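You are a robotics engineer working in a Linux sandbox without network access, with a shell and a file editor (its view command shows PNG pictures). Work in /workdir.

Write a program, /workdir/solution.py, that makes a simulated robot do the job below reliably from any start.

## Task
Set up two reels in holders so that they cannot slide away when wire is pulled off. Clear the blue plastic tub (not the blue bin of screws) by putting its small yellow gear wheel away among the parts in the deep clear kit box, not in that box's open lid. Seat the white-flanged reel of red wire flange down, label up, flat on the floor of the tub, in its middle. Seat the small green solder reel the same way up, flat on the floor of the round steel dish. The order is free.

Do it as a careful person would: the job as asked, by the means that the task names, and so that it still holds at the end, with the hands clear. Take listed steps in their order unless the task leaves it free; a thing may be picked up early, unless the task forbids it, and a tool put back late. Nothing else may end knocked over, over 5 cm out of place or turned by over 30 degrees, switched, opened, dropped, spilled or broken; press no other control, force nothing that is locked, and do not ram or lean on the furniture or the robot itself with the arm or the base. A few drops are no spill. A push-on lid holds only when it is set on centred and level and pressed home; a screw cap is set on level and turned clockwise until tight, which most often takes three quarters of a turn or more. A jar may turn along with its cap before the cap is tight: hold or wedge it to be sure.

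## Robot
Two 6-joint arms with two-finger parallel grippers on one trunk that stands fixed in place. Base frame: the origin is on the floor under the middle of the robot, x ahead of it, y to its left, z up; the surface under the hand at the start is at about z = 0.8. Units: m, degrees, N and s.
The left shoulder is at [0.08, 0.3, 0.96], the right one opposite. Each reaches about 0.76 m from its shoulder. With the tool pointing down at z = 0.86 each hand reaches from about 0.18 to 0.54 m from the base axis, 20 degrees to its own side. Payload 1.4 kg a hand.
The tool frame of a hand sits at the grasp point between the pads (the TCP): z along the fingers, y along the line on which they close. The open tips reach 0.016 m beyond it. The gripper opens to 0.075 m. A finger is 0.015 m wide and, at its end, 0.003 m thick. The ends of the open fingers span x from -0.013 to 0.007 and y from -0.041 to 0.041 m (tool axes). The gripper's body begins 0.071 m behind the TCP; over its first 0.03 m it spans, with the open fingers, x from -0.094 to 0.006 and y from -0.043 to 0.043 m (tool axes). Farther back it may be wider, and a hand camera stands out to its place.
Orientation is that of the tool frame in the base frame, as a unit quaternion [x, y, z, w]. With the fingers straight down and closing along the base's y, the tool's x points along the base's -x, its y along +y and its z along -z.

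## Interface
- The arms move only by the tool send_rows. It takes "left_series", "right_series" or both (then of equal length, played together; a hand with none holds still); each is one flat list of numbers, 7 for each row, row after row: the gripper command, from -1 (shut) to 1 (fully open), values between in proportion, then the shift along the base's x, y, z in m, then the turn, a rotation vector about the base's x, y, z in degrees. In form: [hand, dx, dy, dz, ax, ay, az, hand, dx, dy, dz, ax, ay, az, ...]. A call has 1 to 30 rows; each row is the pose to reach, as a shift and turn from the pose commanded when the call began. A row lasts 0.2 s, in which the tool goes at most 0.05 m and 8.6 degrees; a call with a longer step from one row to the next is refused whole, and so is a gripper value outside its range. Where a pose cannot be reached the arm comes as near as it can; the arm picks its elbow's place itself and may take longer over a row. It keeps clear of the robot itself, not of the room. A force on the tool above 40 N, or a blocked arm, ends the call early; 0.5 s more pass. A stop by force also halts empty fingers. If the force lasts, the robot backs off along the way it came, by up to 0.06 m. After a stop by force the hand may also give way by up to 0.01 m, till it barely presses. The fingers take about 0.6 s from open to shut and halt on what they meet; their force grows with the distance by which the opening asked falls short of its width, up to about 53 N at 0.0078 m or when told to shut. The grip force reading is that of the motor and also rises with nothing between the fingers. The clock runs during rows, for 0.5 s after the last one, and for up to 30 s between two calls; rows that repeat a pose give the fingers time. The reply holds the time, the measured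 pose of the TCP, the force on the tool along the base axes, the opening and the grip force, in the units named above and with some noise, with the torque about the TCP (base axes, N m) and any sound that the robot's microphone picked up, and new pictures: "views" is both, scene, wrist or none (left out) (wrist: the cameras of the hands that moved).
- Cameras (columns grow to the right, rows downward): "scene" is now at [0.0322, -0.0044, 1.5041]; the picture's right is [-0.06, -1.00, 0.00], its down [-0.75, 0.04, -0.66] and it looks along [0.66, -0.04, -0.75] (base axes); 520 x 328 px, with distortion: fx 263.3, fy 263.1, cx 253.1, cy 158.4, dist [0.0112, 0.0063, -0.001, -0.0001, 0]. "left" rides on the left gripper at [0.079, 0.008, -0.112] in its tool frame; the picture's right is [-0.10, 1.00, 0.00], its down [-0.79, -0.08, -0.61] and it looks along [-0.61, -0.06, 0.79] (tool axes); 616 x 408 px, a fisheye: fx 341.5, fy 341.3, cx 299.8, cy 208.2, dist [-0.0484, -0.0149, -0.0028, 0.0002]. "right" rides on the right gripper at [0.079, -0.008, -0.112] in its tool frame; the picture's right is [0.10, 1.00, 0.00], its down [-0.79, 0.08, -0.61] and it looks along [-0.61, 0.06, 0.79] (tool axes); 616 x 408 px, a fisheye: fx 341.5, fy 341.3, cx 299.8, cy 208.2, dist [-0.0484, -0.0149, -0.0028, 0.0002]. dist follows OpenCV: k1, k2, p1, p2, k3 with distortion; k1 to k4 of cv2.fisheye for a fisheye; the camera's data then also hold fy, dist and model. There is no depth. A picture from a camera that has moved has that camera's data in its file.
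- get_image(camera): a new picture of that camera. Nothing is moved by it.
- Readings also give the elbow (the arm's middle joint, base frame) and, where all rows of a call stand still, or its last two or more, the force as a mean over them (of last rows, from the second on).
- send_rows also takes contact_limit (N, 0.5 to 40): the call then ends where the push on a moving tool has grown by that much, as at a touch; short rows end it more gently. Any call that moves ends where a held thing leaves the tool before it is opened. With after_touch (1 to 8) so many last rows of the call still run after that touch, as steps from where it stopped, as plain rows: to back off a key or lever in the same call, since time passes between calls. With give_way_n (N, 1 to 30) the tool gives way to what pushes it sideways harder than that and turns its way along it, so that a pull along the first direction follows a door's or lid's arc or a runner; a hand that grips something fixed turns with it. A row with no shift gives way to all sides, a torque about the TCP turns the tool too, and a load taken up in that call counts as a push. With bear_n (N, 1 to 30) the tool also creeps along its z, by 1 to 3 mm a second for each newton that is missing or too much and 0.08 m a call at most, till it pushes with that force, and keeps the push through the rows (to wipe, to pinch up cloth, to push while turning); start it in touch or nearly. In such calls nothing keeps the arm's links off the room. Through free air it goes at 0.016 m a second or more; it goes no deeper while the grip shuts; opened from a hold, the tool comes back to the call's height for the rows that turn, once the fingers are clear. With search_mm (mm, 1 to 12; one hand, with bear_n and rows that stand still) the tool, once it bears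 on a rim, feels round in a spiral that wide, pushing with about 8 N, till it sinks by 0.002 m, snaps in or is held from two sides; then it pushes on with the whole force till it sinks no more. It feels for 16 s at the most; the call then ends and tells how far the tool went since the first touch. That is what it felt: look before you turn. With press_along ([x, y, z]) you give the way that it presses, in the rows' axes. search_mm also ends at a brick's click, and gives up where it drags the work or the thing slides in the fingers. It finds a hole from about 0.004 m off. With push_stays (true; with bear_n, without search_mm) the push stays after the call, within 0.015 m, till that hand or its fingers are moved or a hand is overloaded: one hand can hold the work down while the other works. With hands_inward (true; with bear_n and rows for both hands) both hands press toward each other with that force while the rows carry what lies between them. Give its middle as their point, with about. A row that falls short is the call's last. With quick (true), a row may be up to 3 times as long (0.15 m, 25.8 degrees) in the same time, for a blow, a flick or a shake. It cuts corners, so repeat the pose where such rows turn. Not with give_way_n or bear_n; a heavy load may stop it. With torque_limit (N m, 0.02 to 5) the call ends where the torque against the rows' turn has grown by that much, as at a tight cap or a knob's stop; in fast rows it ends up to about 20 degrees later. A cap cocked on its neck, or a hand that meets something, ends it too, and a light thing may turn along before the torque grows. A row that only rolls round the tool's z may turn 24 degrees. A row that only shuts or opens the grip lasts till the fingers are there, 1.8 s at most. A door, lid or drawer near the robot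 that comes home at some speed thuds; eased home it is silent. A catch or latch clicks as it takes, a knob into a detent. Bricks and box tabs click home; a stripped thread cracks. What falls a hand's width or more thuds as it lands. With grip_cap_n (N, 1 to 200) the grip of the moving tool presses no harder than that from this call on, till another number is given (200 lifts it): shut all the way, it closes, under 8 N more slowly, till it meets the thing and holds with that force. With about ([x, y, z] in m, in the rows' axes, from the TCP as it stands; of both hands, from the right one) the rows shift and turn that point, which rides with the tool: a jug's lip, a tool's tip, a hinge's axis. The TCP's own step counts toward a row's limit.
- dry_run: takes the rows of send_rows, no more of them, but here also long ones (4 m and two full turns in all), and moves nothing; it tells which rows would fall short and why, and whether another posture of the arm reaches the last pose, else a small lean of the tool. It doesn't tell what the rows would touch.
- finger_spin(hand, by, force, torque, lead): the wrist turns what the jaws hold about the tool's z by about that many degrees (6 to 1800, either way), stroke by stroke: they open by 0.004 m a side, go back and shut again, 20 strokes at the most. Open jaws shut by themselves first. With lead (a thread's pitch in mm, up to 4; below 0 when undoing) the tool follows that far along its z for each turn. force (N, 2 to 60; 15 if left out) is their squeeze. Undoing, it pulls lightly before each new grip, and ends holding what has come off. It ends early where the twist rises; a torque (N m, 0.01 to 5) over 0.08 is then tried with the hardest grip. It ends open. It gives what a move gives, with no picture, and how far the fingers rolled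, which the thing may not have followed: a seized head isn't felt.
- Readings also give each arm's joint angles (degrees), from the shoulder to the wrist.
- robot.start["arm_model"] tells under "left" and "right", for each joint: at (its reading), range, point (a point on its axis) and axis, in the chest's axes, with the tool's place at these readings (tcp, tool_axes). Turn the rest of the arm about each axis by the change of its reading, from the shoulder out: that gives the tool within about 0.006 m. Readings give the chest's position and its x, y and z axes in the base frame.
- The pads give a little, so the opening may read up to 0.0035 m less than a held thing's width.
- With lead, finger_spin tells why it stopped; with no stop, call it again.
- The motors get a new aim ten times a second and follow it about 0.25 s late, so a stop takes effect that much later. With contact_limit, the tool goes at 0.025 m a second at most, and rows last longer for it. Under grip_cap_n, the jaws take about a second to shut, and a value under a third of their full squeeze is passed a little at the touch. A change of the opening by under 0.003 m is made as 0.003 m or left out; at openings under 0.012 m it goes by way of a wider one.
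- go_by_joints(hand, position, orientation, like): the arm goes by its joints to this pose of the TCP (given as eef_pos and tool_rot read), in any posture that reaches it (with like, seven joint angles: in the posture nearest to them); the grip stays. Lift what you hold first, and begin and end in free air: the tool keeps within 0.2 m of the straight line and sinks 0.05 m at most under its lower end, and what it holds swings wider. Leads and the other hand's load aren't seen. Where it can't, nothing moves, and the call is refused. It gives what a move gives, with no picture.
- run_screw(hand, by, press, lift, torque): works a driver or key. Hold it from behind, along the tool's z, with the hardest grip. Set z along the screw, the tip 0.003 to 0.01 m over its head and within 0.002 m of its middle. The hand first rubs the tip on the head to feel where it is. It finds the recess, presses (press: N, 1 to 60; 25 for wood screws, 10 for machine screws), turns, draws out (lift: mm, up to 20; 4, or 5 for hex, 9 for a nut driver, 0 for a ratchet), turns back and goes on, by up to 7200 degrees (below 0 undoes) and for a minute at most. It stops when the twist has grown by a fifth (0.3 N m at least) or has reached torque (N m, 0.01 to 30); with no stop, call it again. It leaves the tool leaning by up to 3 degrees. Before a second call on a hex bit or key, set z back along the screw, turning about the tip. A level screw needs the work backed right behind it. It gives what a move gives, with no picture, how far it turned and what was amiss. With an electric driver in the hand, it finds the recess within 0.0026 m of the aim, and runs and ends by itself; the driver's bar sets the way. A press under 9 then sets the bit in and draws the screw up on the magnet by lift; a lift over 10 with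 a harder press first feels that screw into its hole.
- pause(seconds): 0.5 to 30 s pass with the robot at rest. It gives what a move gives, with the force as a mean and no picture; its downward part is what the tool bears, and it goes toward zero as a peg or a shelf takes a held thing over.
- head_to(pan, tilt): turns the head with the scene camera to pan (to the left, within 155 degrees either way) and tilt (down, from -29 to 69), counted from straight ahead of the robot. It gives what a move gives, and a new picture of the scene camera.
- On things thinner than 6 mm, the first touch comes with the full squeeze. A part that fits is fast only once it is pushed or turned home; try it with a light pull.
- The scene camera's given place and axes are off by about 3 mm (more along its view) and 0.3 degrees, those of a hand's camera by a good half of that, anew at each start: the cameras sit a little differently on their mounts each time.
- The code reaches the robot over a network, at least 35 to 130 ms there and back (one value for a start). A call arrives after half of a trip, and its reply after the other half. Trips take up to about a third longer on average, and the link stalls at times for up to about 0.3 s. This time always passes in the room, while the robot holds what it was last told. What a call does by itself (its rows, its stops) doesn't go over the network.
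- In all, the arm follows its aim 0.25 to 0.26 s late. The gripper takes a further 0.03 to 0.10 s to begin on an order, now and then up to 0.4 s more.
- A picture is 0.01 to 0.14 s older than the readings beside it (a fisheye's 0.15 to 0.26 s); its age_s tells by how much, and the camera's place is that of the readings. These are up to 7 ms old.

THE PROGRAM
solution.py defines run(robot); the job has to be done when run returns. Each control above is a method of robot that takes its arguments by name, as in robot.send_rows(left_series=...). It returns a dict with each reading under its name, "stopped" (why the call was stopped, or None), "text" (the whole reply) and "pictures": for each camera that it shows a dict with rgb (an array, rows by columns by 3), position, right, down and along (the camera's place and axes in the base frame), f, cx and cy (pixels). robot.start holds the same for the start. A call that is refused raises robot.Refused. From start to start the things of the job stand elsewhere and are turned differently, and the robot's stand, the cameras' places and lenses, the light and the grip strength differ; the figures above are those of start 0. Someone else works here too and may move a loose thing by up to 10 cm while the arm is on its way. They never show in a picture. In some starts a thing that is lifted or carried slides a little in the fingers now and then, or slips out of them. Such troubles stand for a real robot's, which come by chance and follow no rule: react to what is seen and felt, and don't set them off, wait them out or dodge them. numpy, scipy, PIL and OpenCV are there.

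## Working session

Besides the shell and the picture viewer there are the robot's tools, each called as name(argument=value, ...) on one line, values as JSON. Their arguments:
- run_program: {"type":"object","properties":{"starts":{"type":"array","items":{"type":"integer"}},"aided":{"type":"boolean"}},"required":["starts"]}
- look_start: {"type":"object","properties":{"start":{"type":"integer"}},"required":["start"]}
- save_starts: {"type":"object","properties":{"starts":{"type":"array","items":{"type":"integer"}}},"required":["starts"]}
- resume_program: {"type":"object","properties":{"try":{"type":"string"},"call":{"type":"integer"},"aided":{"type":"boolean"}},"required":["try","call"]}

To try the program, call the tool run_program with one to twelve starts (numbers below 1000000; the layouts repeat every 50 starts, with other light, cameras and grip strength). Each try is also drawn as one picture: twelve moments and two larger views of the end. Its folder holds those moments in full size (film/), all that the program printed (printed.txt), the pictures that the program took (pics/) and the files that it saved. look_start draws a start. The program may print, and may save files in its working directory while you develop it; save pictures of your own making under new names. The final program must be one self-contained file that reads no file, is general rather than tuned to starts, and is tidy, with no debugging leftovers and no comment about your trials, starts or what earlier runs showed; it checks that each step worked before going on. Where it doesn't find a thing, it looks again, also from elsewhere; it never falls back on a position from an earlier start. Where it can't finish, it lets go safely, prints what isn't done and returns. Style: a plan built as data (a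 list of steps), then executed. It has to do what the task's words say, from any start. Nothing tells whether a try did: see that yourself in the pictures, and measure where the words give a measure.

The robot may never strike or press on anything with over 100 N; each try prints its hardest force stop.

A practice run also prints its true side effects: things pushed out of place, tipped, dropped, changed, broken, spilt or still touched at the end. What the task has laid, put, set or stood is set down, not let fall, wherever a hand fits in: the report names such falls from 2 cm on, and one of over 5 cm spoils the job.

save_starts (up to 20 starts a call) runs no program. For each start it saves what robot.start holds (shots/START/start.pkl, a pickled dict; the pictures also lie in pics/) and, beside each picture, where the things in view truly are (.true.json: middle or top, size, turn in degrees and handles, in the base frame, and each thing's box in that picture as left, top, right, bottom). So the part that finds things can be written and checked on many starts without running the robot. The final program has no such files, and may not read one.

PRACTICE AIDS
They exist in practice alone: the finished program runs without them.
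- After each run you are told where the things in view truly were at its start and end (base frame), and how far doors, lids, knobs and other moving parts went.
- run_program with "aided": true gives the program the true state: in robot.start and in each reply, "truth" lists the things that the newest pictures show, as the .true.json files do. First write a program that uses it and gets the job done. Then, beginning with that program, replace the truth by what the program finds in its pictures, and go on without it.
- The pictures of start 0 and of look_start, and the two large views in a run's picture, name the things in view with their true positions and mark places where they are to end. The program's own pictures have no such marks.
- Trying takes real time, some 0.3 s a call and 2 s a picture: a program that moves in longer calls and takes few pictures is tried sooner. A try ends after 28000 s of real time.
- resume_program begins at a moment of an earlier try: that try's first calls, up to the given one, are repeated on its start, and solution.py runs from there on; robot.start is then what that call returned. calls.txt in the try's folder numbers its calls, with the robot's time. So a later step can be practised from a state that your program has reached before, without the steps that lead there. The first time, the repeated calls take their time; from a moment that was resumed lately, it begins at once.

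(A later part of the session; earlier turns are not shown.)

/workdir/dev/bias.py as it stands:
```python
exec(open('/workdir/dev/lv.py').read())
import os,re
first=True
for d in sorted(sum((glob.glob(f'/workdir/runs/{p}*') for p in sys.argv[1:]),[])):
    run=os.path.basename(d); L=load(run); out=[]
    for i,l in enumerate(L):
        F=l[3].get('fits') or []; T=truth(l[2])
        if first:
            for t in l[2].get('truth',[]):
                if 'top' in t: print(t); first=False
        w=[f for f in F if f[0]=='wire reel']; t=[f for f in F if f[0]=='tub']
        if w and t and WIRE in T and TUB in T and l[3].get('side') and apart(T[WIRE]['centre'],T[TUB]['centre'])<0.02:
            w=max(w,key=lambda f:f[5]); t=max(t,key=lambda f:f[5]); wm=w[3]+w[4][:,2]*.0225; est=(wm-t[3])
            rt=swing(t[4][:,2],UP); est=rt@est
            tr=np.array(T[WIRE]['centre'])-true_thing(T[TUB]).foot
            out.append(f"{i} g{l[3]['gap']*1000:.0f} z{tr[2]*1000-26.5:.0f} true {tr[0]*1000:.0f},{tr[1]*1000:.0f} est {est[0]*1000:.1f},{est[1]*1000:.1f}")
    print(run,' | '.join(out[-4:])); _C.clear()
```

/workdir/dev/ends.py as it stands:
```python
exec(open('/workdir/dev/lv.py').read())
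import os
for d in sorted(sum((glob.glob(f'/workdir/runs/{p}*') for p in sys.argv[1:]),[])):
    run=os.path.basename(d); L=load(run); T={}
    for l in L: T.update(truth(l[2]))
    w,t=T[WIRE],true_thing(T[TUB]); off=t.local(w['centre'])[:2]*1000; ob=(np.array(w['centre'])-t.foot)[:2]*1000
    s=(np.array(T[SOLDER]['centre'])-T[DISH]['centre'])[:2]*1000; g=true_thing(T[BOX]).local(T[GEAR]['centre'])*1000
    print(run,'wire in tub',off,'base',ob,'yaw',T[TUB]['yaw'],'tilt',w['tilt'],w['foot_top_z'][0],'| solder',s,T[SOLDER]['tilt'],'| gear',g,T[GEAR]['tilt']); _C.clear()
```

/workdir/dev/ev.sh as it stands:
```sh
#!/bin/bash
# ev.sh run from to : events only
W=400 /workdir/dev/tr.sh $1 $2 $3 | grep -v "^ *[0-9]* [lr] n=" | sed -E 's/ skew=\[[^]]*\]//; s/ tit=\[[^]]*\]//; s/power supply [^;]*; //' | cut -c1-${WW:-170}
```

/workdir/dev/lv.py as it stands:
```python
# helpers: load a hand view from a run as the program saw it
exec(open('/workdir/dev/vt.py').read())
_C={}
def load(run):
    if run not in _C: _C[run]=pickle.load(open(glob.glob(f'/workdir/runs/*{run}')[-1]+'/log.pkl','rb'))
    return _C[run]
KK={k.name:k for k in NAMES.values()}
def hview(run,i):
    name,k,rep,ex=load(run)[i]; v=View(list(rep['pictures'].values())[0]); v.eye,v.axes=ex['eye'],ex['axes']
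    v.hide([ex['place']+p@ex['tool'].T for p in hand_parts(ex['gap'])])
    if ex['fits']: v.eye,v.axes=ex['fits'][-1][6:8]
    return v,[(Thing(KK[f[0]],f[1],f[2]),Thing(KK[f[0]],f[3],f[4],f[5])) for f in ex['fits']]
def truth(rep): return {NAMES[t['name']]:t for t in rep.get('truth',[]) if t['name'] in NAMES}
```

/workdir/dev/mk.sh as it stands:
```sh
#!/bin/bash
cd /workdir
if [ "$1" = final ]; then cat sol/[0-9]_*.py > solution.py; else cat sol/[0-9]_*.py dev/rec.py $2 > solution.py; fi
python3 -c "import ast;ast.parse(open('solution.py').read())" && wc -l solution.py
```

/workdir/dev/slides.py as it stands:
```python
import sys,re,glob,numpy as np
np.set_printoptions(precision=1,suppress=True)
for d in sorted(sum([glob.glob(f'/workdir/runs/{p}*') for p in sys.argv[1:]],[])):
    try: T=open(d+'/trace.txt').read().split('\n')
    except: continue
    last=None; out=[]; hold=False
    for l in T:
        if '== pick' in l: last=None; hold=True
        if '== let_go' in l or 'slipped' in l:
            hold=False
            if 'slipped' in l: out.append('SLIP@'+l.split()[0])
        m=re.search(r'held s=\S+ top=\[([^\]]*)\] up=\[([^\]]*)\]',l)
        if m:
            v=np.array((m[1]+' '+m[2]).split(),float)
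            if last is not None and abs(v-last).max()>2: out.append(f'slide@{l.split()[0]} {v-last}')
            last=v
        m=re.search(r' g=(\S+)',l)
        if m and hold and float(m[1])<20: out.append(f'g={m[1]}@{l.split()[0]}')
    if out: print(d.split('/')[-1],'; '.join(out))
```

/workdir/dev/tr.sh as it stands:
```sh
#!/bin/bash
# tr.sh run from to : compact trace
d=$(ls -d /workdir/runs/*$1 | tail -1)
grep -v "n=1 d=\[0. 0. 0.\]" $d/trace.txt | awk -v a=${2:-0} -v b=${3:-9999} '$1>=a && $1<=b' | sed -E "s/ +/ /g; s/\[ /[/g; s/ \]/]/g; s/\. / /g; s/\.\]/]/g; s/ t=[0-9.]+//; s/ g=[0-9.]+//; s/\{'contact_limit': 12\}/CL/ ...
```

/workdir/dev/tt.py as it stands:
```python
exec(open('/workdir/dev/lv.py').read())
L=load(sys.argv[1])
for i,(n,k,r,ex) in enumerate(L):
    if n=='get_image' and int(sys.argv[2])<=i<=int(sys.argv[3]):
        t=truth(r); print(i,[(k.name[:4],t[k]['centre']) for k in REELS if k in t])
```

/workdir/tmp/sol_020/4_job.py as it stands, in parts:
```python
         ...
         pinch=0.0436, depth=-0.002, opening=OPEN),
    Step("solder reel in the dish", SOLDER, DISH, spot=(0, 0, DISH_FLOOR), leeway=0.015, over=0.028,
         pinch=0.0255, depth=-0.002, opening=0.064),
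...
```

```bash
cd /workdir; python3 dev/slides.py 019 | cut -c1-150; python3 dev/ends.py 020; W=135 dev/tr.sh 020_start18 5 72 | sed -E 's/ skew=\[[^]]*\]//; s/ w=\[[^]]*\]//' | cut -c1-125
```

```text
019_start13 slide@41 [ 4.   0.9 -2.7 10.8  2.5 -4.3]
019_start14 slide@40 [ 4.1 -0.8 -3.1 10.7 -0.3 -1.5]; slide@52 [ 3.2  0.  -2.9  7.5 -0.4  0.3]
019_start15 slide@40 [-0.4  0.1 -1.2  1.1  2.4  0. ]; slide@46 [ 1.  -0.4 -0.8  0.  -2.9  0. ]; slide@54 [ 0.5  0.5 -0.7 -2.8  1.4  0.1]; SLIP@101; SL
019_start16 slide@42 [ 4.2  0.  -3.3 11.1  0.4 -2.2]
019_start17 slide@39 [ 4.3 -0.4 -3.  11.2 -0.1 -1.3]; slide@50 [ 0.9  1.2 -1.   2.8  3.6  0.2]
019_start4 slide@55 [ 2.5  1.2 -1.5  4.2  3.8  0.2]; SLIP@107
020_start14 wire in tub [0. 0.] base [0. 0.] yaw 180.0 tilt 0 0.804 | solder [6. 2.] 0 | gear [-30.7 -25.   43. ] 0
020_start18 wire in tub [ 0. -1.] base [0. 1.] yaw 180.0 tilt 0 0.804 | solder [2. 3.] 0 | gear [-30.7 -25.   43. ] 0
020_start19 wire in tub [-1. -0.] base [1. 0.] yaw 180.0 tilt 0 0.804 | solder [ 2. -1.] 0 | gear [-26.2 -25.3  43. ] 0
020_start20 wire in tub [-1. -1.] base [1. 1.] yaw 180.0 tilt 0 0.804 | solder [ 0. -1.] 0 | gear [-32.8 -22.6  43. ] 0
020_start21 wire in tub [-1. -1.] base [1. 1.] yaw 180.0 tilt 0 0.804 | solder [4. 3.] 0 | gear [-28.  -18.4  43. ] 0
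020_start22 wire in tub [-3. -0.] base [3. 0.] yaw 180.0 tilt 0 0.804 | solder [ 2. -3.] 0 | gear [-27.9 -23.8  43. ] 0
020_start23 wire in tub [-1. -1.] base [1. 1.] yaw 179.0 tilt 0 0.804 | solder [16. -2.] 0 | gear [-30.3 -25.9  43. ] 0
020_start24 wire in tub [-1. -0.] base [1. 0.] yaw 180.0 tilt 0 0.804 | solder [ 3. -2.] 0 | gear [-30.3 -25.9  43. ] 0
 5 SURVEY power supply [563.6 -417.8 800] 0.86; kit box [719.5 -85 800] 0.65; tub [485.2 -78.3 800] 0.82; dish [439 223 800] 
 5 == approach
 5 best_grasp left cost=2.3 head=-27 tilt=30 roll=0
 5 best_grasp right cost=1.5 head=13 tilt=15 roll=0
 6 r n=17 d=[208.3 337.6 -139.1] err=[-0.1 -1.6 6.7] at=[469.9 -82.6 887.6] F=[-5.3 -3.6 -1.7] gap=38.1 
 8 see tub s=0.96/0.78 at=[479.1 -70.4 801.7] moved=[-6.1 7.8 1.7] tit=[-1.6 11.3 50.9]
 8 see gear wheel s=0.91/0.93 at=[478.8 -70.5 806.3] moved=[1.1 -0.4 0.5] lean=0.8 tit=[3.6 12 75.8]
 8 best_grasp right cost=1.4 head=14 tilt=10 roll=0
 8 == straddle
 9 r n=2 d=[4.3 11 0] err=[1.3 -0.8 0.4] at=[475.5 -72.4 888] F=[-7.1 -5 -0.2] gap=38.1 
 10 r n=1 d=[-0.2 0.1 -6] err=[0.6 1.9 3.8] at=[475.9 -70.4 885.8] F=[1 0.5 2.6] gap=38.1 
 11 r n=1 d=[-0.5 -1 -6] err=[-1.4 -0.8 -2] at=[474 -72.2 877.8] F=[1.3 1.1 1.7] gap=38.1 
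 12 r n=1 d=[0.3 0.3 -10] err=[0.8 0.5 1.5] at=[475.1 -71.4 869.3] F=[-2.7 -0.9 0.6] gap=38.1 
 13 r n=1 d=[-0.6 -0.1 -10] err=[0.1 0.1 -0.2] at=[474.6 -71.4 859.1] F=[0.4 0.7 2.1] gap=38.1 
 14 r n=1 d=[-0.3 -0.1 -5.4] err=[-0.1 0.4 -0.8] at=[474.2 -71.1 852.9] F=[4.1 1.4 1.4] gap=38.1 
 16 see tub s=0.99/0.74 at=[479.4 -70.1 802.7] moved=[0.3 0.3 1] tit=[-2.9 0.1 14.6]
 16 see gear wheel s=0.90/0.92 at=[479.1 -70.4 807.1] moved=[-0.1 -0.2 -0.1] lean=1.6 tit=[1.7 -0.2 39.8]
 17 r n=1 d=[0.1 0 -6] err=[0.8 -0 0.6] at=[475.1 -71.5 847.2] F=[-0.9 0.3 2.2] gap=38.1 
 18 r n=1 d=[-0.4 0 -10] err=[0.5 0.3 0.6] at=[475.2 -71.2 837.8] F=[3.8 1.8 1.1] gap=38.1 
 19 r n=1 d=[-0.4 -0.2 -8.3] err=[0.4 0.2 0.2] at=[475.2 -71.2 829.7] F=[-0.6 -0.4 3.5] gap=38.1 
 21 see tub s=1.00/0.78 at=[479 -69.5 803.6] moved=[-0.4 0.6 0.9] tit=[-5.7 0 -8.9]
 21 see gear wheel s=0.86/0.98 at=[479.5 -69.7 806.5] moved=[0.8 0.1 -1.5] lean=1.9 tit=[-1.6 -0.3 17.9]
 22 r n=9 d=[0 0 0] err=[0.1 -0.1 -5.8] at=[475.1 -70.6 824.1] F=[3.1 1.3 5.2] gap=38.1 BEAR 
 22 == pick
 23 r n=3 d=[0 0 0] err=[0.8 -0.7 0.1] at=[475.9 -71.3 824.2] F=[0.1 0.3 4.6] gap=23.8 
 24 r n=1 d=[0 0 6] err=[-0.1 -0.1 -5.5] at=[475.8 -71.4 824.7] F=[-3.8 -2 2] gap=23.8 
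 25 r n=1 d=[0.1 0.1 6] err=[-3.6 -1.3 -5.6] at=[472.3 -72.6 825.1] F=[-5.7 -3.9 -0.6] gap=23.8 
 26 r n=1 d=[2.2 0.8 6] err=[-0.6 0.2 -3.7] at=[473.9 -71.6 827.4] F=[-7.3 -4.1 -0.8] gap=23.8 
 27 r n=1 d=[1.2 0.2 6] err=[-0.6 -1.1 -3.5] at=[474.5 -72.5 829.9] F=[1.7 2 -0.5] gap=23.8 
 28 r n=1 d=[0.8 0.7 6] err=[-1.6 -0.4 -4.1] at=[473.7 -72.2 831.8] F=[-2.1 -0.6 -2.2] gap=23.8 
 30 held s=0.74 top=[-2.5 -0.1 12.4] up=[-11.9 -0.1 -56.1] foot=[477.9 -71.4 814.2] lean=2.5
 30 == carry
 30 best_release right cost=2.9 head=8 tilt=45 roll=-0
 31 r n=1 d=[0 0 6] err=[0.1 -0.5 0] at=[473.9 -72.7 838] F=[3.5 2.2 -2.4] gap=23.8 
 32 r n=1 d=[-0.1 0.3 10] err=[-0 0.1 0.9] at=[473.8 -72.3 848.9] F=[0.2 0.1 -1.7] gap=23.8 
 33 r n=1 d=[0 0.1 10] err=[-0.4 -0.2 -0.6] at=[473.4 -72.4 858.3] F=[0.4 -0.1 -2.1] gap=23.8 
 34 r n=1 d=[0.2 0.1 10] err=[-0.1 0.1 1.2] at=[473.5 -72.2 869.5] F=[-0.3 -0.8 -2.5] gap=23.8 
 35 r n=1 d=[0.2 0 10] err=[2.8 1.6 2.6] at=[476.5 -70.6 882.1] F=[-1.5 -0.7 -1.6] gap=23.8 
 36 r n=1 d=[-1.6 -1 10] err=[-1.2 -1.1 -2.3] at=[473.7 -72.7 889.8] F=[-6.9 -4.6 -2] gap=23.8 
 37 r n=1 d=[0.1 0.3 6.2] err=[1.1 1.2 1.2] at=[474.9 -71.2 897.2] F=[4.6 2.7 -0.2] gap=23.8 
 38 r n=12 d=[180.9 -29 -6.1] err=[-1.7 3.5 11] at=[654.1 -96.7 902.1] F=[-4.8 -2.2 -0.5] gap=23.8 
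 40 held s=0.95 top=[2 -0.3 8.4] up=[-0.7 -0.2 -57.3] foot=[663 -95.5 890.6] lean=45.0
 40 see kit box s=0.71/0.39 at=[711.6 -85.4 815.3] moved=[-7.8 -0.4 15.3] lean=1.0 tit=[-18.3 3 64.3]
 40 best_release right cost=3.7 head=19 tilt=45 roll=-0
 40 == put
 41 r n=2 d=[-0.7 -2.6 0.3] err=[0.3 -1.5 -2.4] at=[653.8 -100.8 900] F=[-4.2 -1 0.3] gap=23.8 
 43 held s=0.90 top=[2.6 -0.5 8.1] up=[-0.8 0.4 -57.3] foot=[662.2 -99.1 888.5] lean=44.4
 43 see kit box s=0.75/0.46 at=[713.5 -86.5 815.6] moved=[1.8 -1.1 0.3] lean=2.2 tit=[-21.7 -2.5 64.1]
 44 r n=1 d=[0.4 0.6 -6] err=[0.4 -0.1 4.1] at=[655.1 -100.6 898.4] F=[-4.5 -0.9 0.5] gap=23.8 
 45 r n=1 d=[-0.1 0.4 -6] err=[0.7 0.1 0.1] at=[655.7 -100.1 892.5] F=[-2.4 0 1.5] gap=23.8 
 46 r n=1 d=[-0 0.8 -9.1] err=[2 0.7 3.8] at=[657.7 -98.6 887.2] F=[5.3 1.8 1.9] gap=23.8 
 47 r n=1 d=[-1.4 -0.3 -3.8] err=[-0.1 -0.1 -2.1] at=[656.2 -99 881.3] F=[4.6 1 1.4] gap=23.8 
 49 held s=0.72 top=[2.9 -0.3 7.1] up=[-1.6 0.5 -57.3] foot=[662.3 -97.9 868.6] lean=43.4
 49 see kit box s=0.79/0.52 at=[714.2 -85.7 816.4] moved=[0.7 0.8 0.8] lean=2.6 tit=[-36.2 -3.1 48.4]
 50 r n=17 d=[0 0 0] err=[6.3 1.7 -9] at=[661.8 -98.1 871] F=[-1 0.7 3.8] gap=23.8 BEAR 
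 50 == let_go
 51 r n=3 d=[0 0 0] err=[0.8 0.8 -0.4] at=[662.6 -97.3 870.6] F=[0.2 0.4 3.6] gap=37.8 
 52 r n=1 d=[0 0 6] err=[-0.3 -0.2 -5.6] at=[662.3 -97.5 871] F=[-5.1 -1.6 2] gap=37.8 
 53 r n=1 d=[0.2 0.1 6] err=[-1.3 -0.5 -5] at=[661.2 -97.9 872] F=[-6.3 -1.5 1.1] gap=37.8 
 54 r n=1 d=[0.8 0.4 6] err=[-2 -1.2 -5.7] at=[660 -98.7 872.3] F=[-4.8 -0.4 0.1] gap=37.8 
 55 r n=1 d=[1.6 0.8 6] err=[-2.4 0.4 -5.4] at=[659.2 -97.5 872.9] F=[2.6 0.5 -1.2] gap=37.8 
 56 r n=1 d=[2 0.1 6] err=[-1.7 -1 -5.4] at=[659.5 -98.4 873.5] F=[0.8 0.8 0.2] gap=37.8 
 57 r n=1 d=[1.9 0.7 6] err=[-1 -0.9 -5.4] at=[660.4 -98.6 874.1] F=[4.4 1.6 -1.7] gap=37.8 
 58 r n=1 d=[1.3 0.8 6] err=[-0.9 -0.2 -2.1] at=[660.8 -98 878] F=[8.1 2.8 -1.1] gap=37.8 
 59 r n=1 d=[1.1 0.4 6] err=[-1.1 -0.3 -4.1] at=[660.8 -97.9 879.9] F=[-3.3 -1.1 -1.9] gap=37.8 
 60 r n=1 d=[1.1 0.4 6] err=[0.3 0 0.5] at=[662.2 -97.5 886.4] F=[-0.5 0.6 -2.4] gap=37.8 
 61 r n=1 d=[0.2 0.1 10] err=[0.5 0.5 0.7] at=[662.9 -96.9 897.1] F=[-0.1 -0.1 -2.3] gap=37.8 
 62 r n=1 d=[-0.2 -0.2 10] err=[0.8 -0.2 -1.8] at=[663.5 -97.3 905.3] F=[-0.2 -0.5 -3] gap=37.8 
 63 r n=1 d=[0 0 6] err=[-0.4 0.1 1.7] at=[663.1 -97.2 913] F=[1.6 1.6 -2.6] gap=37.8 
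 63 == check
 65 see kit box s=0.80/0.34 at=[714.5 -85.8 818.8] moved=[0.4 -0.1 2.4] lean=3.1 tit=[-5.8 -2.7 65]
 66 r n=1 d=[0 0 6] err=[0.2 0.8 0.3] at=[663.3 -96.4 919.2] F=[-3.1 0.2 -4.8] gap=37.8 
 67 r n=1 d=[-0.1 -0.5 10] err=[0.5 -0.9 -0.5] at=[663.7 -97.8 928.7] F=[-3.7 -1.1 -2.2] gap=37.8 
 68 r n=1 d=[-0.4 0.4 6.2] err=[0.4 -0.6 0.6] at=[663.7 -98 935.5] F=[-2.7 0.1 -4] gap=37.8 
 69 r n=20 d=[-403.5 -322.1 84.3] err=[0.7 1.3 9.1] at=[260.9 -418.8 1028.9] F=[1.4 0.3 -1.7] gap=37.8 
 70 SURVEY power supply [563.5 -417.8 800] 0.86; kit box [699.3 -82.5 818.8] 0.63; tub [482.2 -72.3 803.6] 0.82; dish [439 22
 70 == approach
 70 best_grasp left cost=2.2 head=-59 tilt=30 roll=0
 70 best_grasp right cost=1.3 head=22 tilt=15 roll=0
 71 r n=12 d=[67.4 253.4 -127.7] err=[-2.7 -1.8 4.2] at=[325.6 -167.2 905.4] F=[-1 -1.6 -1] gap=75.0 
```

```bash
cd /workdir; sed -i 's/spot=(0, 0, DISH_FLOOR), leeway=0.015/spot=(0, 0, DISH_FLOOR), leeway=0.012/' sol/4_job.py; dev/mk.sh dev
```

```text
1592 solution.py
```

run_program(starts=[25,26,27,28,29,30,31,32], aided=true)

```text
start 25: the program ran to its end; ended at 216 s after 207 calls; force stops 0; side effects: none; picture: runs/021_start25/film.png
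truly, at the start (base frame, m): gear wheel middle [0.53, -0.03, 0.809], turned -180.0 degrees; deep kit box middle [0.764, -0.035, 0.827], turned 157.0 degrees; wire reel middle [0.399, -0.18, 0.822], turned 130.0 degrees; plastic cell tub middle [0.53, -0.03, 0.818], turned -180.0 degrees; solder reel middle [0.385, 0.279, 0.813], turned 18.0 degrees; dish top [0.455, 0.125, 0.814], turned -33.0 degrees; marker pen middle [0.38, -0.36, 0.809], turned -100.0 degrees; output button middle [0.571, -0.329, 0.829], slid to -0.0 (shut 0.0, open 0.003); supply power button middle [0.59, -0.296, 0.829], slid to -0.0 (shut 0.0, open 0.003); steel parts dish middle [0.455, 0.125, 0.815], turned -33.0 degrees; bench power supply middle [0.611, -0.37, 0.864], turned -120.0 degrees; masking tape middle [0.45, -0.52, 0.812], turned -180.0 degrees; cross screwdriver middle [0.608, 0.435, 0.815], turned -87.0 degrees; hex key middle [0.657, 0.505, 0.802], turned -100.0 degrees; wire offcut middle [0.501, -0.642, 0.802], turned -150.0 degrees; deep kit box catch middle [0.651, -0.034, 0.854], turned to 90.0 degrees (shut 0.0, open 90.0)
truly, at the end (base frame, m): gear wheel middle [0.73, -0.045, 0.843], turned -171.0 degrees; deep kit box middle [0.764, -0.035, 0.827], turned 157.0 degrees; wire reel middle [0.536, -0.021, 0.826], turned 146.0 degrees; plastic cell tub middle [0.533, -0.023, 0.818], turned 180.0 degrees; solder reel middle [0.454, 0.123, 0.827], turned -7.0 degrees; dish top [0.455, 0.125, 0.814], turned -33.0 degrees; marker pen middle [0.38, -0.36, 0.809], turned -100.0 degrees; masking tape middle [0.45, -0.52, 0.812], turned -180.0 degrees; voltage knob middle [0.533, -0.377, 0.884], turned to 0.0 degrees (shut 0.0, open 270.0); wire offcut middle [0.432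, -0.665, 0.802], turned -80.0 degrees; output button middle [0.571, -0.329, 0.829], slid to -0.0 (shut 0.0, open 0.003); bench power supply middle [0.611, -0.37, 0.864], turned -120.0 degrees; cross screwdriver middle [0.608, 0.435, 0.815], turned -87.0 degrees; supply power button middle [0.59, -0.296, 0.829], slid to -0.0 (shut 0.0, open 0.003); steel parts dish middle [0.455, 0.125, 0.815], turned -33.0 degrees
truly, parts that move: output button slides from 0 (shut) to 3 (open) mm: -0 at the start, -0 to -0 on the way, -0 at the end; supply power button slides from 0 (shut) to 3 (open) mm: -0 at the start, -0 to -0 on the way, -0 at the end; deep kit box catch turns from 0 (shut) to 90 (open) degrees: 90 at the start, 90 to 90 on the way, 90 at the end; voltage knob turns from 0 (shut) to 270 (open) degrees: 0 at the start, 0 to 0 on the way, 0 at the end; deep kit box catch turns from 0 (shut) to 90 (open) degrees: 90 at the start, 90 to 90 on the way, 90 at the end; deep kit box catch turns from 0 (shut) to 90 (open) degrees: 90 at the start, 90 to 90 on the way, 90 at the end; thumb stick turns from -25 (shut) to 25 (open) degrees: -0 at the start, -0 to -0 on the way, -0 at the end; servo horn turns from -90 (shut) to 90 (open) degrees: -0 at the start, -0 to -0 on the way, -0 at the end
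207 all done

start 26: the program ran to its end; ended at 199 s after 197 calls; force stops 0; side effects: none; picture: runs/021_start26/film.png
truly, at the start (base frame, m): gear wheel middle [0.48, -0.08, 0.809], turned -180.0 degrees; deep kit box middle [0.714, -0.085, 0.827], turned 157.0 degrees; wire reel middle [0.526, -0.244, 0.822], turned 50.0 degrees; plastic cell tub middle [0.48, -0.08, 0.818], turned -180.0 degrees; solder reel middle [0.417, 0.248, 0.813], turned 114.0 degrees; dish top [0.561, 0.196, 0.814], turned -3.0 degrees; marker pen middle [0.33, -0.41, 0.809], turned -100.0 degrees; voltage knob middle [0.483, -0.427, 0.884], turned to 0.0 degrees (shut 0.0, open 270.0); supply power button middle [0.54, -0.346, 0.829], slid to -0.0 (shut 0.0, open 0.003); cross screwdriver middle [0.558, 0.385, 0.815], turned -87.0 degrees; steel parts dish middle [0.561, 0.196, 0.815], turned -3.0 degrees; bench power supply middle [0.561, -0.42, 0.864], turned -120.0 degrees; hex key middle [0.607, 0.455, 0.802], turned -100.0 degrees; masking tape middle [0.4, -0.57, 0.812], turned -180.0 degrees; deep kit box catch middle [0.601, -0.084, 0.854], turned to 90.0 degrees (shut 0.0, open 90.0); servo plug middle [0.616, -0.088, 0.857], turned 167.0 degrees
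truly, at the end (base frame, m): gear wheel middle [0.676, -0.098, 0.843], turned -171.0 degrees; deep kit box middle [0.714, -0.085, 0.827], turned 157.0 degrees; wire reel middle [0.484, -0.072, 0.826], turned 66.0 degrees; plastic cell tub middle [0.48, -0.073, 0.818], turned 180.0 degrees; solder reel middle [0.562, 0.195, 0.827], turned 111.0 degrees; dish top [0.561, 0.196, 0.814], turned -3.0 degrees; marker pen middle [0.33, -0.41, 0.809], turned -100.0 degrees; voltage knob middle [0.483, -0.427, 0.884], turned to 0.0 degrees (shut 0.0, open 270.0); masking tape middle [0.4, -0.57, 0.812], turned -180.0 degrees; output button middle [0.521, -0.379, 0.829], slid to -0.0 (shut 0.0, open 0.003); bench power supply middle [0.561, -0.42, 0.864], turned -120.0 degrees; supply power button middle [0.54, -0.346, 0.829], slid to -0.0 (shut 0.0, open 0.003); cross screwdriver middle [0.558, 0.385, 0.815], turned -87.0 degrees; wire offcut middle [0.382, -0.715, 0.802], turned -80.0 degrees; hex key middle [0.607, 0.455, 0.802], turned -100.0 degrees; wire offcut middle [0.451, -0.692, 0.802], turned -150.0 degrees
truly, parts that move: voltage knob turns from 0 (shut) to 270 (open) degrees: 0 at the start, 0 to 0 on the way, 0 at the end; supply power button slides from 0 (shut) to 3 (open) mm: -0 at the start, -0 to -0 on the way, -0 at the end; deep kit box catch turns from 0 (shut) to 90 (open) degrees: 90 at the start, 90 to 90 on the way, 90 at the end; servo horn turns from -90 (shut) to 90 (open) degrees: -0 at the start, -0 to -0 on the way, -0 at the end; output button slides from 0 (shut) to 3 (open) mm: -0 at the start, -0 to -0 on the way, -0 at the end; deep kit box catch turns from 0 (shut) to 90 (open) degrees: 90 at the start, 90 to 90 on the way, 90 at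 the end; deep kit box catch turns from 0 (shut) to 90 (open) degrees: 90 at the start, 90 to 90 on the way, 90 at the end; thumb stick turns from -25 (shut) to 25 (open) degrees: -0 at the start, -0 to -0 on the way, -0 at the end
197 all done

start 27: the program ran to its end; ended at 209 s after 193 calls; force stops 0; side effects: none; picture: runs/021_start27/film.png
truly, at the start (base frame, m): gear wheel middle [0.58, -0.18, 0.809], turned -180.0 degrees; deep kit box middle [0.814, -0.185, 0.827], turned 157.0 degrees; wire reel middle [0.403, -0.354, 0.822], turned -70.0 degrees; plastic cell tub middle [0.58, -0.18, 0.818], turned -180.0 degrees; solder reel middle [0.577, 0.23, 0.813], turned -171.0 degrees; dish top [0.534, -0.025, 0.814], turned 179.0 degrees; marker pen middle [0.43, -0.51, 0.809], turned -100.0 degrees; cross screwdriver middle [0.658, 0.285, 0.815], turned -87.0 degrees; supply power button middle [0.64, -0.446, 0.829], slid to -0.0 (shut 0.0, open 0.003); output button middle [0.621, -0.479, 0.829], slid to -0.0 (shut 0.0, open 0.003); voltage knob middle [0.583, -0.527, 0.884], turned to 0.0 degrees (shut 0.0, open 270.0); hex key middle [0.707, 0.355, 0.802], turned -100.0 degrees; steel parts dish middle [0.534, -0.025, 0.815], turned 179.0 degrees; deep kit box catch middle [0.701, -0.184, 0.854], turned to 90.0 degrees (shut 0.0, open 90.0); servo plug middle [0.716, -0.188, 0.857], turned 167.0 degrees; bench power supply middle [0.661, -0.52, 0.864], turned -120.0 degrees
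truly, at the end (base frame, m): gear wheel middle [0.782, -0.198, 0.843], turned 174.0 degrees; deep kit box middle [0.814, -0.185, 0.827], turned 157.0 degrees; wire reel middle [0.588, -0.169, 0.826], turned -32.0 degrees; plastic cell tub middle [0.584, -0.17, 0.818], turned -177.0 degrees; solder reel middle [0.539, -0.029, 0.827], turned 166.0 degrees; dish top [0.534, -0.025, 0.814], turned 179.0 degrees; marker pen middle [0.43, -0.51, 0.809], turned -100.0 degrees; voltage knob middle [0.583, -0.527, 0.884], turned to 0.0 degrees (shut 0.0, open 270.0); masking tape middle [0.5, -0.67, 0.812], turned -180.0 degrees; output button middle [0.621, -0.479, 0.829], slid to -0.0 (shut 0.0, open 0.003); supply power button middle [0.64, -0.446, 0.829], slid to -0.0 (shut 0.0, open 0.003)
truly, parts that move: supply power button slides from 0 (shut) to 3 (open) mm: -0 at the start, -0 to -0 on the way, -0 at the end; output button slides from 0 (shut) to 3 (open) mm: -0 at the start, -0 to -0 on the way, -0 at the end; voltage knob turns from 0 (shut) to 270 (open) degrees: 0 at the start, 0 to 0 on the way, 0 at the end; deep kit box catch turns from 0 (shut) to 90 (open) degrees: 90 at the start, 90 to 90 on the way, 90 at the end; deep kit box catch turns from 0 (shut) to 90 (open) degrees: 90 at the start, 90 to 90 on the way, 90 at the end; deep kit box catch turns from 0 (shut) to 90 (open) degrees: 90 at the start, 90 to 90 on the way, 90 at the end; thumb stick turns from -25 (shut) to 25 (open) degrees: -0 at the start, -0 to -0 on the way, -0 at the end; servo horn turns from -90 (shut) to 90 (open) degrees: -0 at the start, -0 to -0 on the way, -0 at the end
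193 all done

start 28: the program ran to its end; ended at 200 s after 196 calls; force stops 0; side effects: none; picture: runs/021_start28/film.png
truly, at the start (base frame, m): gear wheel middle [0.48, -0.08, 0.809], turned -180.0 degrees; deep kit box middle [0.714, -0.085, 0.827], turned 157.0 degrees; wire reel middle [0.431, -0.211, 0.822], turned 39.0 degrees; plastic cell tub middle [0.48, -0.08, 0.818], turned -180.0 degrees; solder reel middle [0.469, 0.188, 0.813], turned -178.0 degrees; dish top [0.382, 0.074, 0.814], turned 4.0 degrees; marker pen middle [0.33, -0.41, 0.809], turned -100.0 degrees; voltage knob middle [0.483, -0.427, 0.884], turned to 0.0 degrees (shut 0.0, open 270.0); output button middle [0.521, -0.379, 0.829], slid to -0.0 (shut 0.0, open 0.003); supply power button middle [0.54, -0.346, 0.829], slid to -0.0 (shut 0.0, open 0.003); cross screwdriver middle [0.558, 0.385, 0.815], turned -87.0 degrees; bench power supply middle [0.561, -0.42, 0.864], turned -120.0 degrees; steel parts dish middle [0.382, 0.074, 0.815], turned 4.0 degrees; hex key middle [0.607, 0.455, 0.802], turned -100.0 degrees; masking tape middle [0.4, -0.57, 0.812], turned -180.0 degrees; deep kit box catch middle [0.601, -0.084, 0.854], turned to 90.0 degrees (shut 0.0, open 90.0)
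truly, at the end (base frame, m): gear wheel middle [0.674, -0.092, 0.843], turned 174.0 degrees; deep kit box middle [0.714, -0.085, 0.827], turned 157.0 degrees; wire reel middle [0.48, -0.075, 0.826], turned 54.0 degrees; plastic cell tub middle [0.479, -0.074, 0.818], turned 180.0 degrees; solder reel middle [0.385, 0.072, 0.827], turned 151.0 degrees; dish top [0.382, 0.074, 0.814], turned 5.0 degrees; marker pen middle [0.33, -0.41, 0.809], turned -100.0 degrees; voltage knob middle [0.483, -0.427, 0.884], turned to 0.0 degrees (shut 0.0, open 270.0); masking tape middle [0.4, -0.57, 0.812], turned -180.0 degrees; output button middle [0.521, -0.379, 0.829], slid to -0.0 (shut 0.0, open 0.003); bench power supply middle [0.561, -0.42, 0.864], turned -120.0 degrees; supply power button middle [0.54, -0.346, 0.829], slid to -0.0 (shut 0.0, open 0.003); cross screwdriver middle [0.558, 0.385, 0.815], turned -87.0 degrees; wire offcut middle [0.382, -0.715, 0.802], turned -80.0 degrees; hex key middle [0.607, 0.455, 0.802], turned -100.0 degrees; wire offcut middle [0.451, -0.692, 0.802], turned -150.0 degrees
truly, parts that move: voltage knob turns from 0 (shut) to 270 (open) degrees: 0 at the start, 0 to 0 on the way, 0 at the end; output button slides from 0 (shut) to 3 (open) mm: -0 at the start, -0 to -0 on the way, -0 at the end; supply power button slides from 0 (shut) to 3 (open) mm: -0 at the start, -0 to -0 on the way, -0 at the end; deep kit box catch turns from 0 (shut) to 90 (open) degrees: 90 at the start, 90 to 90 on the way, 90 at the end; servo horn turns from -90 (shut) to 90 (open) degrees: -0 at the start, -0 to -0 on the way, -0 at the end; deep kit box catch turns from 0 (shut) to 90 (open) degrees: 90 at the start, 90 to 90 on the way, 90 at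 the end; deep kit box catch turns from 0 (shut) to 90 (open) degrees: 90 at the start, 90 to 90 on the way, 90 at the end; thumb stick turns from -25 (shut) to 25 (open) degrees: -0 at the start, -0 to -0 on the way, -0 at the end
196 all done

start 29: the program ran to its end; ended at 215 s after 213 calls; force stops 0; side effects: none; picture: runs/021_start29/film.png
truly, at the start (base frame, m): gear wheel middle [0.53, -0.13, 0.809], turned -180.0 degrees; deep kit box middle [0.764, -0.135, 0.827], turned 157.0 degrees; wire reel middle [0.398, -0.235, 0.822], turned -118.0 degrees; plastic cell tub middle [0.53, -0.13, 0.818], turned -180.0 degrees; solder reel middle [0.387, 0.145, 0.813], turned -144.0 degrees; dish top [0.522, 0.037, 0.814], turned 101.0 degrees; marker pen middle [0.38, -0.46, 0.809], turned -100.0 degrees; supply power button middle [0.59, -0.396, 0.829], slid to -0.0 (shut 0.0, open 0.003); voltage knob middle [0.533, -0.477, 0.884], turned to 0.0 degrees (shut 0.0, open 270.0); output button middle [0.571, -0.429, 0.829], slid to -0.0 (shut 0.0, open 0.003); cross screwdriver middle [0.608, 0.335, 0.815], turned -87.0 degrees; hex key middle [0.657, 0.405, 0.802], turned -100.0 degrees; bench power supply middle [0.611, -0.47, 0.864], turned -120.0 degrees; steel parts dish middle [0.522, 0.037, 0.815], turned 101.0 degrees; deep kit box catch middle [0.651, -0.134, 0.854], turned to 90.0 degrees (shut 0.0, open 90.0); servo plug middle [0.666, -0.138, 0.857], turned 167.0 degrees
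truly, at the end (base frame, m): gear wheel middle [0.731, -0.145, 0.843], turned -157.0 degrees; deep kit box middle [0.764, -0.134, 0.827], turned 157.0 degrees; wire reel middle [0.531, -0.124, 0.826], turned -104.0 degrees; plastic cell tub middle [0.531, -0.124, 0.818], turned 180.0 degrees; solder reel middle [0.525, 0.035, 0.827], turned -149.0 degrees; dish top [0.522, 0.037, 0.814], turned 101.0 degrees; marker pen middle [0.38, -0.46, 0.809], turned -100.0 degrees; voltage knob middle [0.533, -0.477, 0.884], turned to 0.0 degrees (shut 0.0, open 270.0); masking tape middle [0.45, -0.62, 0.812], turned -180.0 degrees; output button middle [0.571, -0.429, 0.829], slid to -0.0 (shut 0.0, open 0.003); supply power button middle [0.59, -0.396, 0.829], slid to -0.0 (shut 0.0, open 0.003); bench power supply middle [0.611, -0.47, 0.864], turned -120.0 degrees; cross screwdriver middle [0.608, 0.335, 0.815], turned -87.0 degrees; wire offcut middle [0.432, -0.765, 0.802], turned -80.0 degrees; hex key middle [0.657, 0.405, 0.802], turned -100.0 degrees
truly, parts that move: supply power button slides from 0 (shut) to 3 (open) mm: -0 at the start, -0 to -0 on the way, -0 at the end; voltage knob turns from 0 (shut) to 270 (open) degrees: 0 at the start, 0 to 0 on the way, 0 at the end; output button slides from 0 (shut) to 3 (open) mm: -0 at the start, -0 to -0 on the way, -0 at the end; deep kit box catch turns from 0 (shut) to 90 (open) degrees: 90 at the start, 90 to 90 on the way, 90 at the end; deep kit box catch turns from 0 (shut) to 90 (open) degrees: 90 at the start, 90 to 90 on the way, 90 at the end; deep kit box catch turns from 0 (shut) to 90 (open) degrees: 90 at the start, 90 to 90 on the way, 90 at the end; thumb stick turns from -25 (shut) to 25 (open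) degrees: -0 at the start, -0 to -0 on the way, -0 at the end; servo horn turns from -90 (shut) to 90 (open) degrees: -0 at the start, -0 to -0 on the way, -0 at the end
213 all done

start 30: the program ran to its end; ended at 275 s after 245 calls; force stops 0; side effects: none; picture: runs/021_start30/film.png
truly, at the start (base frame, m): gear wheel middle [0.53, -0.08, 0.809], turned -180.0 degrees; deep kit box middle [0.764, -0.085, 0.827], turned 157.0 degrees; wire reel middle [0.378, -0.211, 0.822], turned -40.0 degrees; plastic cell tub middle [0.53, -0.08, 0.818], turned -180.0 degrees; solder reel middle [0.462, 0.349, 0.813], turned -137.0 degrees; dish top [0.594, 0.162, 0.814], turned 168.0 degrees; marker pen middle [0.38, -0.41, 0.809], turned -100.0 degrees; voltage knob middle [0.533, -0.427, 0.884], turned to 0.0 degrees (shut 0.0, open 270.0); output button middle [0.571, -0.379, 0.829], slid to -0.0 (shut 0.0, open 0.003); supply power button middle [0.59, -0.346, 0.829], slid to -0.0 (shut 0.0, open 0.003); cross screwdriver middle [0.608, 0.385, 0.815], turned -87.0 degrees; bench power supply middle [0.611, -0.42, 0.864], turned -120.0 degrees; steel parts dish middle [0.594, 0.162, 0.815], turned 168.0 degrees; masking tape middle [0.45, -0.57, 0.812], turned -180.0 degrees; hex key middle [0.657, 0.455, 0.802], turned -100.0 degrees; deep kit box catch middle [0.651, -0.084, 0.854], turned to 90.0 degrees (shut 0.0, open 90.0)
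truly, at the end (base frame, m): gear wheel middle [0.73, -0.097, 0.843], turned -176.0 degrees; deep kit box middle [0.764, -0.085, 0.827], turned 157.0 degrees; wire reel middle [0.534, -0.075, 0.826], turned -27.0 degrees; plastic cell tub middle [0.532, -0.075, 0.818], turned 180.0 degrees; solder reel middle [0.596, 0.159, 0.827], turned -158.0 degrees; dish top [0.594, 0.162, 0.814], turned 168.0 degrees; marker pen middle [0.38, -0.41, 0.809], turned -100.0 degrees; voltage knob middle [0.533, -0.427, 0.884], turned to 0.0 degrees (shut 0.0, open 270.0); masking tape middle [0.45, -0.57, 0.812], turned -180.0 degrees; output button middle [0.571, -0.379, 0.829], slid to -0.0 (shut 0.0, open 0.003); bench power supply middle [0.611, -0.42, 0.864], turned -120.0 degrees; supply power button middle [0.59, -0.346, 0.829], slid to -0.0 (shut 0.0, open 0.003); cross screwdriver middle [0.608, 0.385, 0.815], turned -87.0 degrees; wire offcut middle [0.432, -0.715, 0.802], turned -80.0 degrees; hex key middle [0.657, 0.455, 0.802], turned -100.0 degrees
truly, parts that move: voltage knob turns from 0 (shut) to 270 (open) degrees: 0 at the start, 0 to 0 on the way, 0 at the end; output button slides from 0 (shut) to 3 (open) mm: -0 at the start, -0 to -0 on the way, -0 at the end; supply power button slides from 0 (shut) to 3 (open) mm: -0 at the start, -0 to -0 on the way, -0 at the end; deep kit box catch turns from 0 (shut) to 90 (open) degrees: 90 at the start, 90 to 90 on the way, 90 at the end; deep kit box catch turns from 0 (shut) to 90 (open) degrees: 90 at the start, 90 to 90 on the way, 90 at the end; deep kit box catch turns from 0 (shut) to 90 (open) degrees: 90 at the start, 90 to 90 on the way, 90 at the end; thumb stick turns from -25 (shut) to 25 (open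) degrees: -0 at the start, -0 to -0 on the way, -0 at the end; servo horn turns from -90 (shut) to 90 (open) degrees: -0 at the start, -0 to -0 on the way, -0 at the end
102 wire reel in the tub, try 1: the wire reel slipped out of the fingers
245 all done

start 31: the program ran to its end; ended at 207 s after 208 calls; force stops 0; side effects: none; picture: runs/021_start31/film.png
truly, at the start (base frame, m): gear wheel middle [0.48, -0.08, 0.809], turned -180.0 degrees; deep kit box middle [0.714, -0.085, 0.827], turned 157.0 degrees; wire reel middle [0.44, -0.25, 0.822], turned -23.0 degrees; plastic cell tub middle [0.48, -0.08, 0.818], turned -180.0 degrees; solder reel middle [0.404, 0.347, 0.813], turned -125.0 degrees; dish top [0.411, 0.192, 0.814], turned 69.0 degrees; steel parts dish middle [0.411, 0.192, 0.815], turned 69.0 degrees; marker pen middle [0.33, -0.41, 0.809], turned -100.0 degrees; voltage knob middle [0.483, -0.427, 0.884], turned to 0.0 degrees (shut 0.0, open 270.0); supply power button middle [0.54, -0.346, 0.829], slid to -0.0 (shut 0.0, open 0.003); cross screwdriver middle [0.558, 0.385, 0.815], turned -87.0 degrees; bench power supply middle [0.561, -0.42, 0.864], turned -120.0 degrees; hex key middle [0.607, 0.455, 0.802], turned -100.0 degrees; masking tape middle [0.4, -0.57, 0.812], turned -180.0 degrees; deep kit box catch middle [0.601, -0.084, 0.854], turned to 90.0 degrees (shut 0.0, open 90.0); servo plug middle [0.616, -0.088, 0.857], turned 167.0 degrees
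truly, at the end (base frame, m): gear wheel middle [0.675, -0.097, 0.843], turned -175.0 degrees; deep kit box middle [0.714, -0.085, 0.827], turned 157.0 degrees; wire reel middle [0.48, -0.074, 0.826], turned -2.0 degrees; plastic cell tub middle [0.479, -0.074, 0.818], turned 180.0 degrees; solder reel middle [0.413, 0.192, 0.827], turned -154.0 degrees; dish top [0.411, 0.192, 0.814], turned 69.0 degrees; marker pen middle [0.33, -0.41, 0.809], turned -100.0 degrees; voltage knob middle [0.483, -0.427, 0.884], turned to 0.0 degrees (shut 0.0, open 270.0); masking tape middle [0.4, -0.57, 0.812], turned -180.0 degrees; output button middle [0.521, -0.379, 0.829], slid to -0.0 (shut 0.0, open 0.003); bench power supply middle [0.561, -0.42, 0.864], turned -120.0 degrees; supply power button middle [0.54, -0.346, 0.829], slid to -0.0 (shut 0.0, open 0.003); steel parts dish middle [0.411, 0.192, 0.815], turned 69.0 degrees; cross screwdriver middle [0.558, 0.385, 0.815], turned -87.0 degrees; wire offcut middle [0.382, -0.715, 0.802], turned -80.0 degrees; hex key middle [0.607, 0.455, 0.802], turned -100.0 degrees
truly, parts that move: voltage knob turns from 0 (shut) to 270 (open) degrees: 0 at the start, 0 to 0 on the way, 0 at the end; supply power button slides from 0 (shut) to 3 (open) mm: -0 at the start, -0 to -0 on the way, -0 at the end; deep kit box catch turns from 0 (shut) to 90 (open) degrees: 90 at the start, 90 to 90 on the way, 90 at the end; servo horn turns from -90 (shut) to 90 (open) degrees: -0 at the start, -0 to -0 on the way, -0 at the end; output button slides from 0 (shut) to 3 (open) mm: -0 at the start, -0 to -0 on the way, -0 at the end; deep kit box catch turns from 0 (shut) to 90 (open) degrees: 90 at the start, 90 to 90 on the way, 90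 at the end; deep kit box catch turns from 0 (shut) to 90 (open) degrees: 90 at the start, 90 to 90 on the way, 90 at the end; thumb stick turns from -25 (shut) to 25 (open) degrees: -0 at the start, -0 to -0 on the way, -0 at the end
208 all done

start 32: the program ran to its end; ended at 249 s after 239 calls; force stops 0; side effects: none; picture: runs/021_start32/film.png
truly, at the start (base frame, m): gear wheel middle [0.53, -0.08, 0.809], turned -180.0 degrees; deep kit box middle [0.764, -0.085, 0.827], turned 157.0 degrees; wire reel middle [0.558, -0.211, 0.822], turned -160.0 degrees; plastic cell tub middle [0.53, -0.08, 0.818], turned -180.0 degrees; solder reel middle [0.384, 0.332, 0.813], turned 154.0 degrees; dish top [0.484, 0.207, 0.814], turned -87.0 degrees; marker pen middle [0.38, -0.41, 0.809], turned -100.0 degrees; steel parts dish middle [0.484, 0.207, 0.815], turned -87.0 degrees; voltage knob middle [0.533, -0.427, 0.884], turned to 0.0 degrees (shut 0.0, open 270.0); output button middle [0.571, -0.379, 0.829], slid to -0.0 (shut 0.0, open 0.003); supply power button middle [0.59, -0.346, 0.829], slid to -0.0 (shut 0.0, open 0.003); cross screwdriver middle [0.608, 0.385, 0.815], turned -87.0 degrees; bench power supply middle [0.611, -0.42, 0.864], turned -120.0 degrees; masking tape middle [0.45, -0.57, 0.812], turned -180.0 degrees; hex key middle [0.657, 0.455, 0.802], turned -100.0 degrees; deep kit box catch middle [0.651, -0.084, 0.854], turned to 90.0 degrees (shut 0.0, open 90.0)
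truly, at the end (base frame, m): gear wheel middle [0.724, -0.097, 0.843], turned 171.0 degrees; deep kit box middle [0.764, -0.085, 0.827], turned 157.0 degrees; wire reel middle [0.532, -0.076, 0.826], turned -160.0 degrees; plastic cell tub middle [0.532, -0.075, 0.818], turned -180.0 degrees; solder reel middle [0.485, 0.207, 0.827], turned 129.0 degrees; dish top [0.484, 0.207, 0.814], turned -87.0 degrees; marker pen middle [0.38, -0.41, 0.809], turned -100.0 degrees; voltage knob middle [0.533, -0.427, 0.884], turned to 0.0 degrees (shut 0.0, open 270.0); masking tape middle [0.45, -0.57, 0.812], turned -180.0 degrees; steel parts dish middle [0.484, 0.207, 0.815], turned -87.0 degrees; output button middle [0.571, -0.379, 0.829], slid to -0.0 (shut 0.0, open 0.003); bench power supply middle [0.611, -0.42, 0.864], turned -120.0 degrees; supply power button middle [0.59, -0.346, 0.829], slid to -0.0 (shut 0.0, open 0.003); cross screwdriver middle [0.608, 0.385, 0.815], turned -87.0 degrees; wire offcut middle [0.432, -0.715, 0.802], turned -80.0 degrees; hex key middle [0.657, 0.455, 0.802], turned -100.0 degrees
truly, parts that move: voltage knob turns from 0 (shut) to 270 (open) degrees: 0 at the start, 0 to 0 on the way, 0 at the end; output button slides from 0 (shut) to 3 (open) mm: -0 at the start, -0 to -0 on the way, -0 at the end; supply power button slides from 0 (shut) to 3 (open) mm: -0 at the start, -0 to -0 on the way, -0 at the end; deep kit box catch turns from 0 (shut) to 90 (open) degrees: 90 at the start, 90 to 90 on the way, 90 at the end; deep kit box catch turns from 0 (shut) to 90 (open) degrees: 90 at the start, 90 to 90 on the way, 90 at the end; deep kit box catch turns from 0 (shut) to 90 (open) degrees: 90 at the start, 90 to 90 on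 the way, 90 at the end; thumb stick turns from -25 (shut) to 25 (open) degrees: -0 at the start, -0 to -0 on the way, -0 at the end; servo horn turns from -90 (shut) to 90 (open) degrees: -0 at the start, -0 to -0 on the way, -0 at the end
77 wire reel in the tub, try 1: the wire reel doesn't show in the right hand's camera
239 all done
```

```bash
cd /workdir; python3 dev/bias.py 021 020_start22 | tail -9 | sed -E 's/ true/ t/g; s/ est/ e/g; s/^02._start//'; dev/ev.sh 021_start32 68 100 | cut -c1-210; python3 dev/tt.py 021_start32 68 100
```

```text
22 140 g68 z33 t -2,0 e -1.7,0.3 | 147 g68 z5 t 0,0 e 0.6,0.1 | 150 g68 z0 t 3,0 e 3.6,1.4 | 161 g75 z-1 t 3,0 e 3.7,0.5
25 120 g68 z7 t -2,0 e -1.9,0.5 | 123 g68 z6 t -2,0 e -1.6,0.7 | 126 g68 z0 t 3,2 e 3.1,2.8 | 137 g75 z-1 t 3,2 e 3.8,2.7
26 116 g68 z5 t -3,0 e -10.9,9.8 | 120 g68 z9 t 0,-1 e 0.3,0.3 | 123 g68 z0 t 4,1 e 4.4,2.3 | 133 g75 z-1 t 4,1 e 4.5,0.9
27 108 g67 z48 t 11,-10 e 11.1,-8.8 | 113 g67 z32 t -1,-2 e -0.8,-0.6 | 122 g67 z0 t 4,1 e 3.2,1.3 | 132 g75 z-1 t 4,1 e 18.1,11.8
28 113 g68 z36 t 0,0 e 0.2,0.7 | 119 g68 z5 t 0,-2 e -0.2,-1.8 | 122 g68 z0 t 1,-1 e 1.0,-1.2 | 133 g75 z-1 t 1,-1 e 0.9,-1.4
29 133 g68 z9 t 1,-3 e 1.3,-1.8 | 136 g68 z6 t 0,-2 e 0.3,-1.0 | 139 g68 z0 t 1,0 e 1.5,0.8 | 150 g75 z-1 t 0,0 e 1.6,-0.3
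30 163 g67 z9 t -2,0 e -10.0,9.0 | 168 g67 z7 t -1,-1 e 0.3,-0.2 | 171 g67 z0 t 2,0 e -5.9,8.7 | 182 g75 z-1 t 2,0 e 2.4,-0.1
31 122 g67 z36 t -1,-1 e -0.5,-0.0 | 128 g67 z7 t -1,-2 e -1.7,-1.0 | 131 g67 z0 t 1,0 e 0.4,0.4 | 141 g75 z-1 t 1,0 e 0.5,0.2
32 157 g67 z7 t -3,-1 e -2.2,0.3 | 160 g67 z6 t -1,-3 e -0.5,-1.8 | 163 g67 z0 t 0,-2 e 1.3,-0.7 | 174 g75 z-1 t 0,-1 e 1.3,-1.3
 69 == check
 71 see kit box s=0.70/0.39 at=[765.4 -85.5 798.6] moved=[-0.9 1.1 -1.3] lean=0.3
 74 SURVEY kit box [771.8 -84.8 798.6] 0.73; tub [536.3 -74.4 798.9] 0.88; dish [493 215 800] 0.52; wire reel [561.7 -211.2 800] 0.91; solder reel [387.1 336 800] 0.64; g
 74 == approach
 74 best_grasp left cost=53.3 head=-46 tilt=60 roll=0
 74 best_grasp right cost=1.5 head=10 tilt=25 roll=0
 77 !! wire reel in the tub, try 1: the wire reel doesn't show in the right hand's camera
 83 SURVEY kit box [771.4 -85 798.6] 0.74; tub [536.3 -74.7 798.9] 0.90; dish [493 215 800] 0.52; wire reel [512.8 -180.8 800] 0.87; solder reel [387 336.1 800] 0.63; gea
 83 == search
 83 == peek
 86 == set_right
 86 == inspect
 86 == peek
 89 see wire reel s=0.99/0.57 at=[510.4 -179.8 796.7] moved=[2.7 0.4 0.2]
 91 INSPECT mid=[510.4 -179.8 819.2] up=[0 0 100]
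 91 == approach
 91 best_grasp left cost=5.1 head=-47 tilt=55 roll=-0
 91 best_grasp right cost=2.5 head=20 tilt=25 roll=0
 96 see wire reel s=0.97/0.61 at=[510.2 -182 796.7] moved=[-0.1 -2.2 0]
 96 best_grasp right cost=2.0 head=20 tilt=25 roll=-0
 96 == straddle
71 [('wire', [0.558, -0.211, 0.822]), ('sold', [0.384, 0.332, 0.813])]
77 [('wire', [0.51, -0.181, 0.822]), ('sold', [0.384, 0.332, 0.813])]
86 [('wire', [0.51, -0.181, 0.822]), ('sold', [0.384, 0.332, 0.813])]
89 [('wire', [0.51, -0.181, 0.822]), ('sold', [0.384, 0.332, 0.813])]
91 [('wire', [0.51, -0.181, 0.822]), ('sold', [0.384, 0.332, 0.813])]
96 [('wire', [0.51, -0.181, 0.822]), ('sold', [0.384, 0.332, 0.813])]
```

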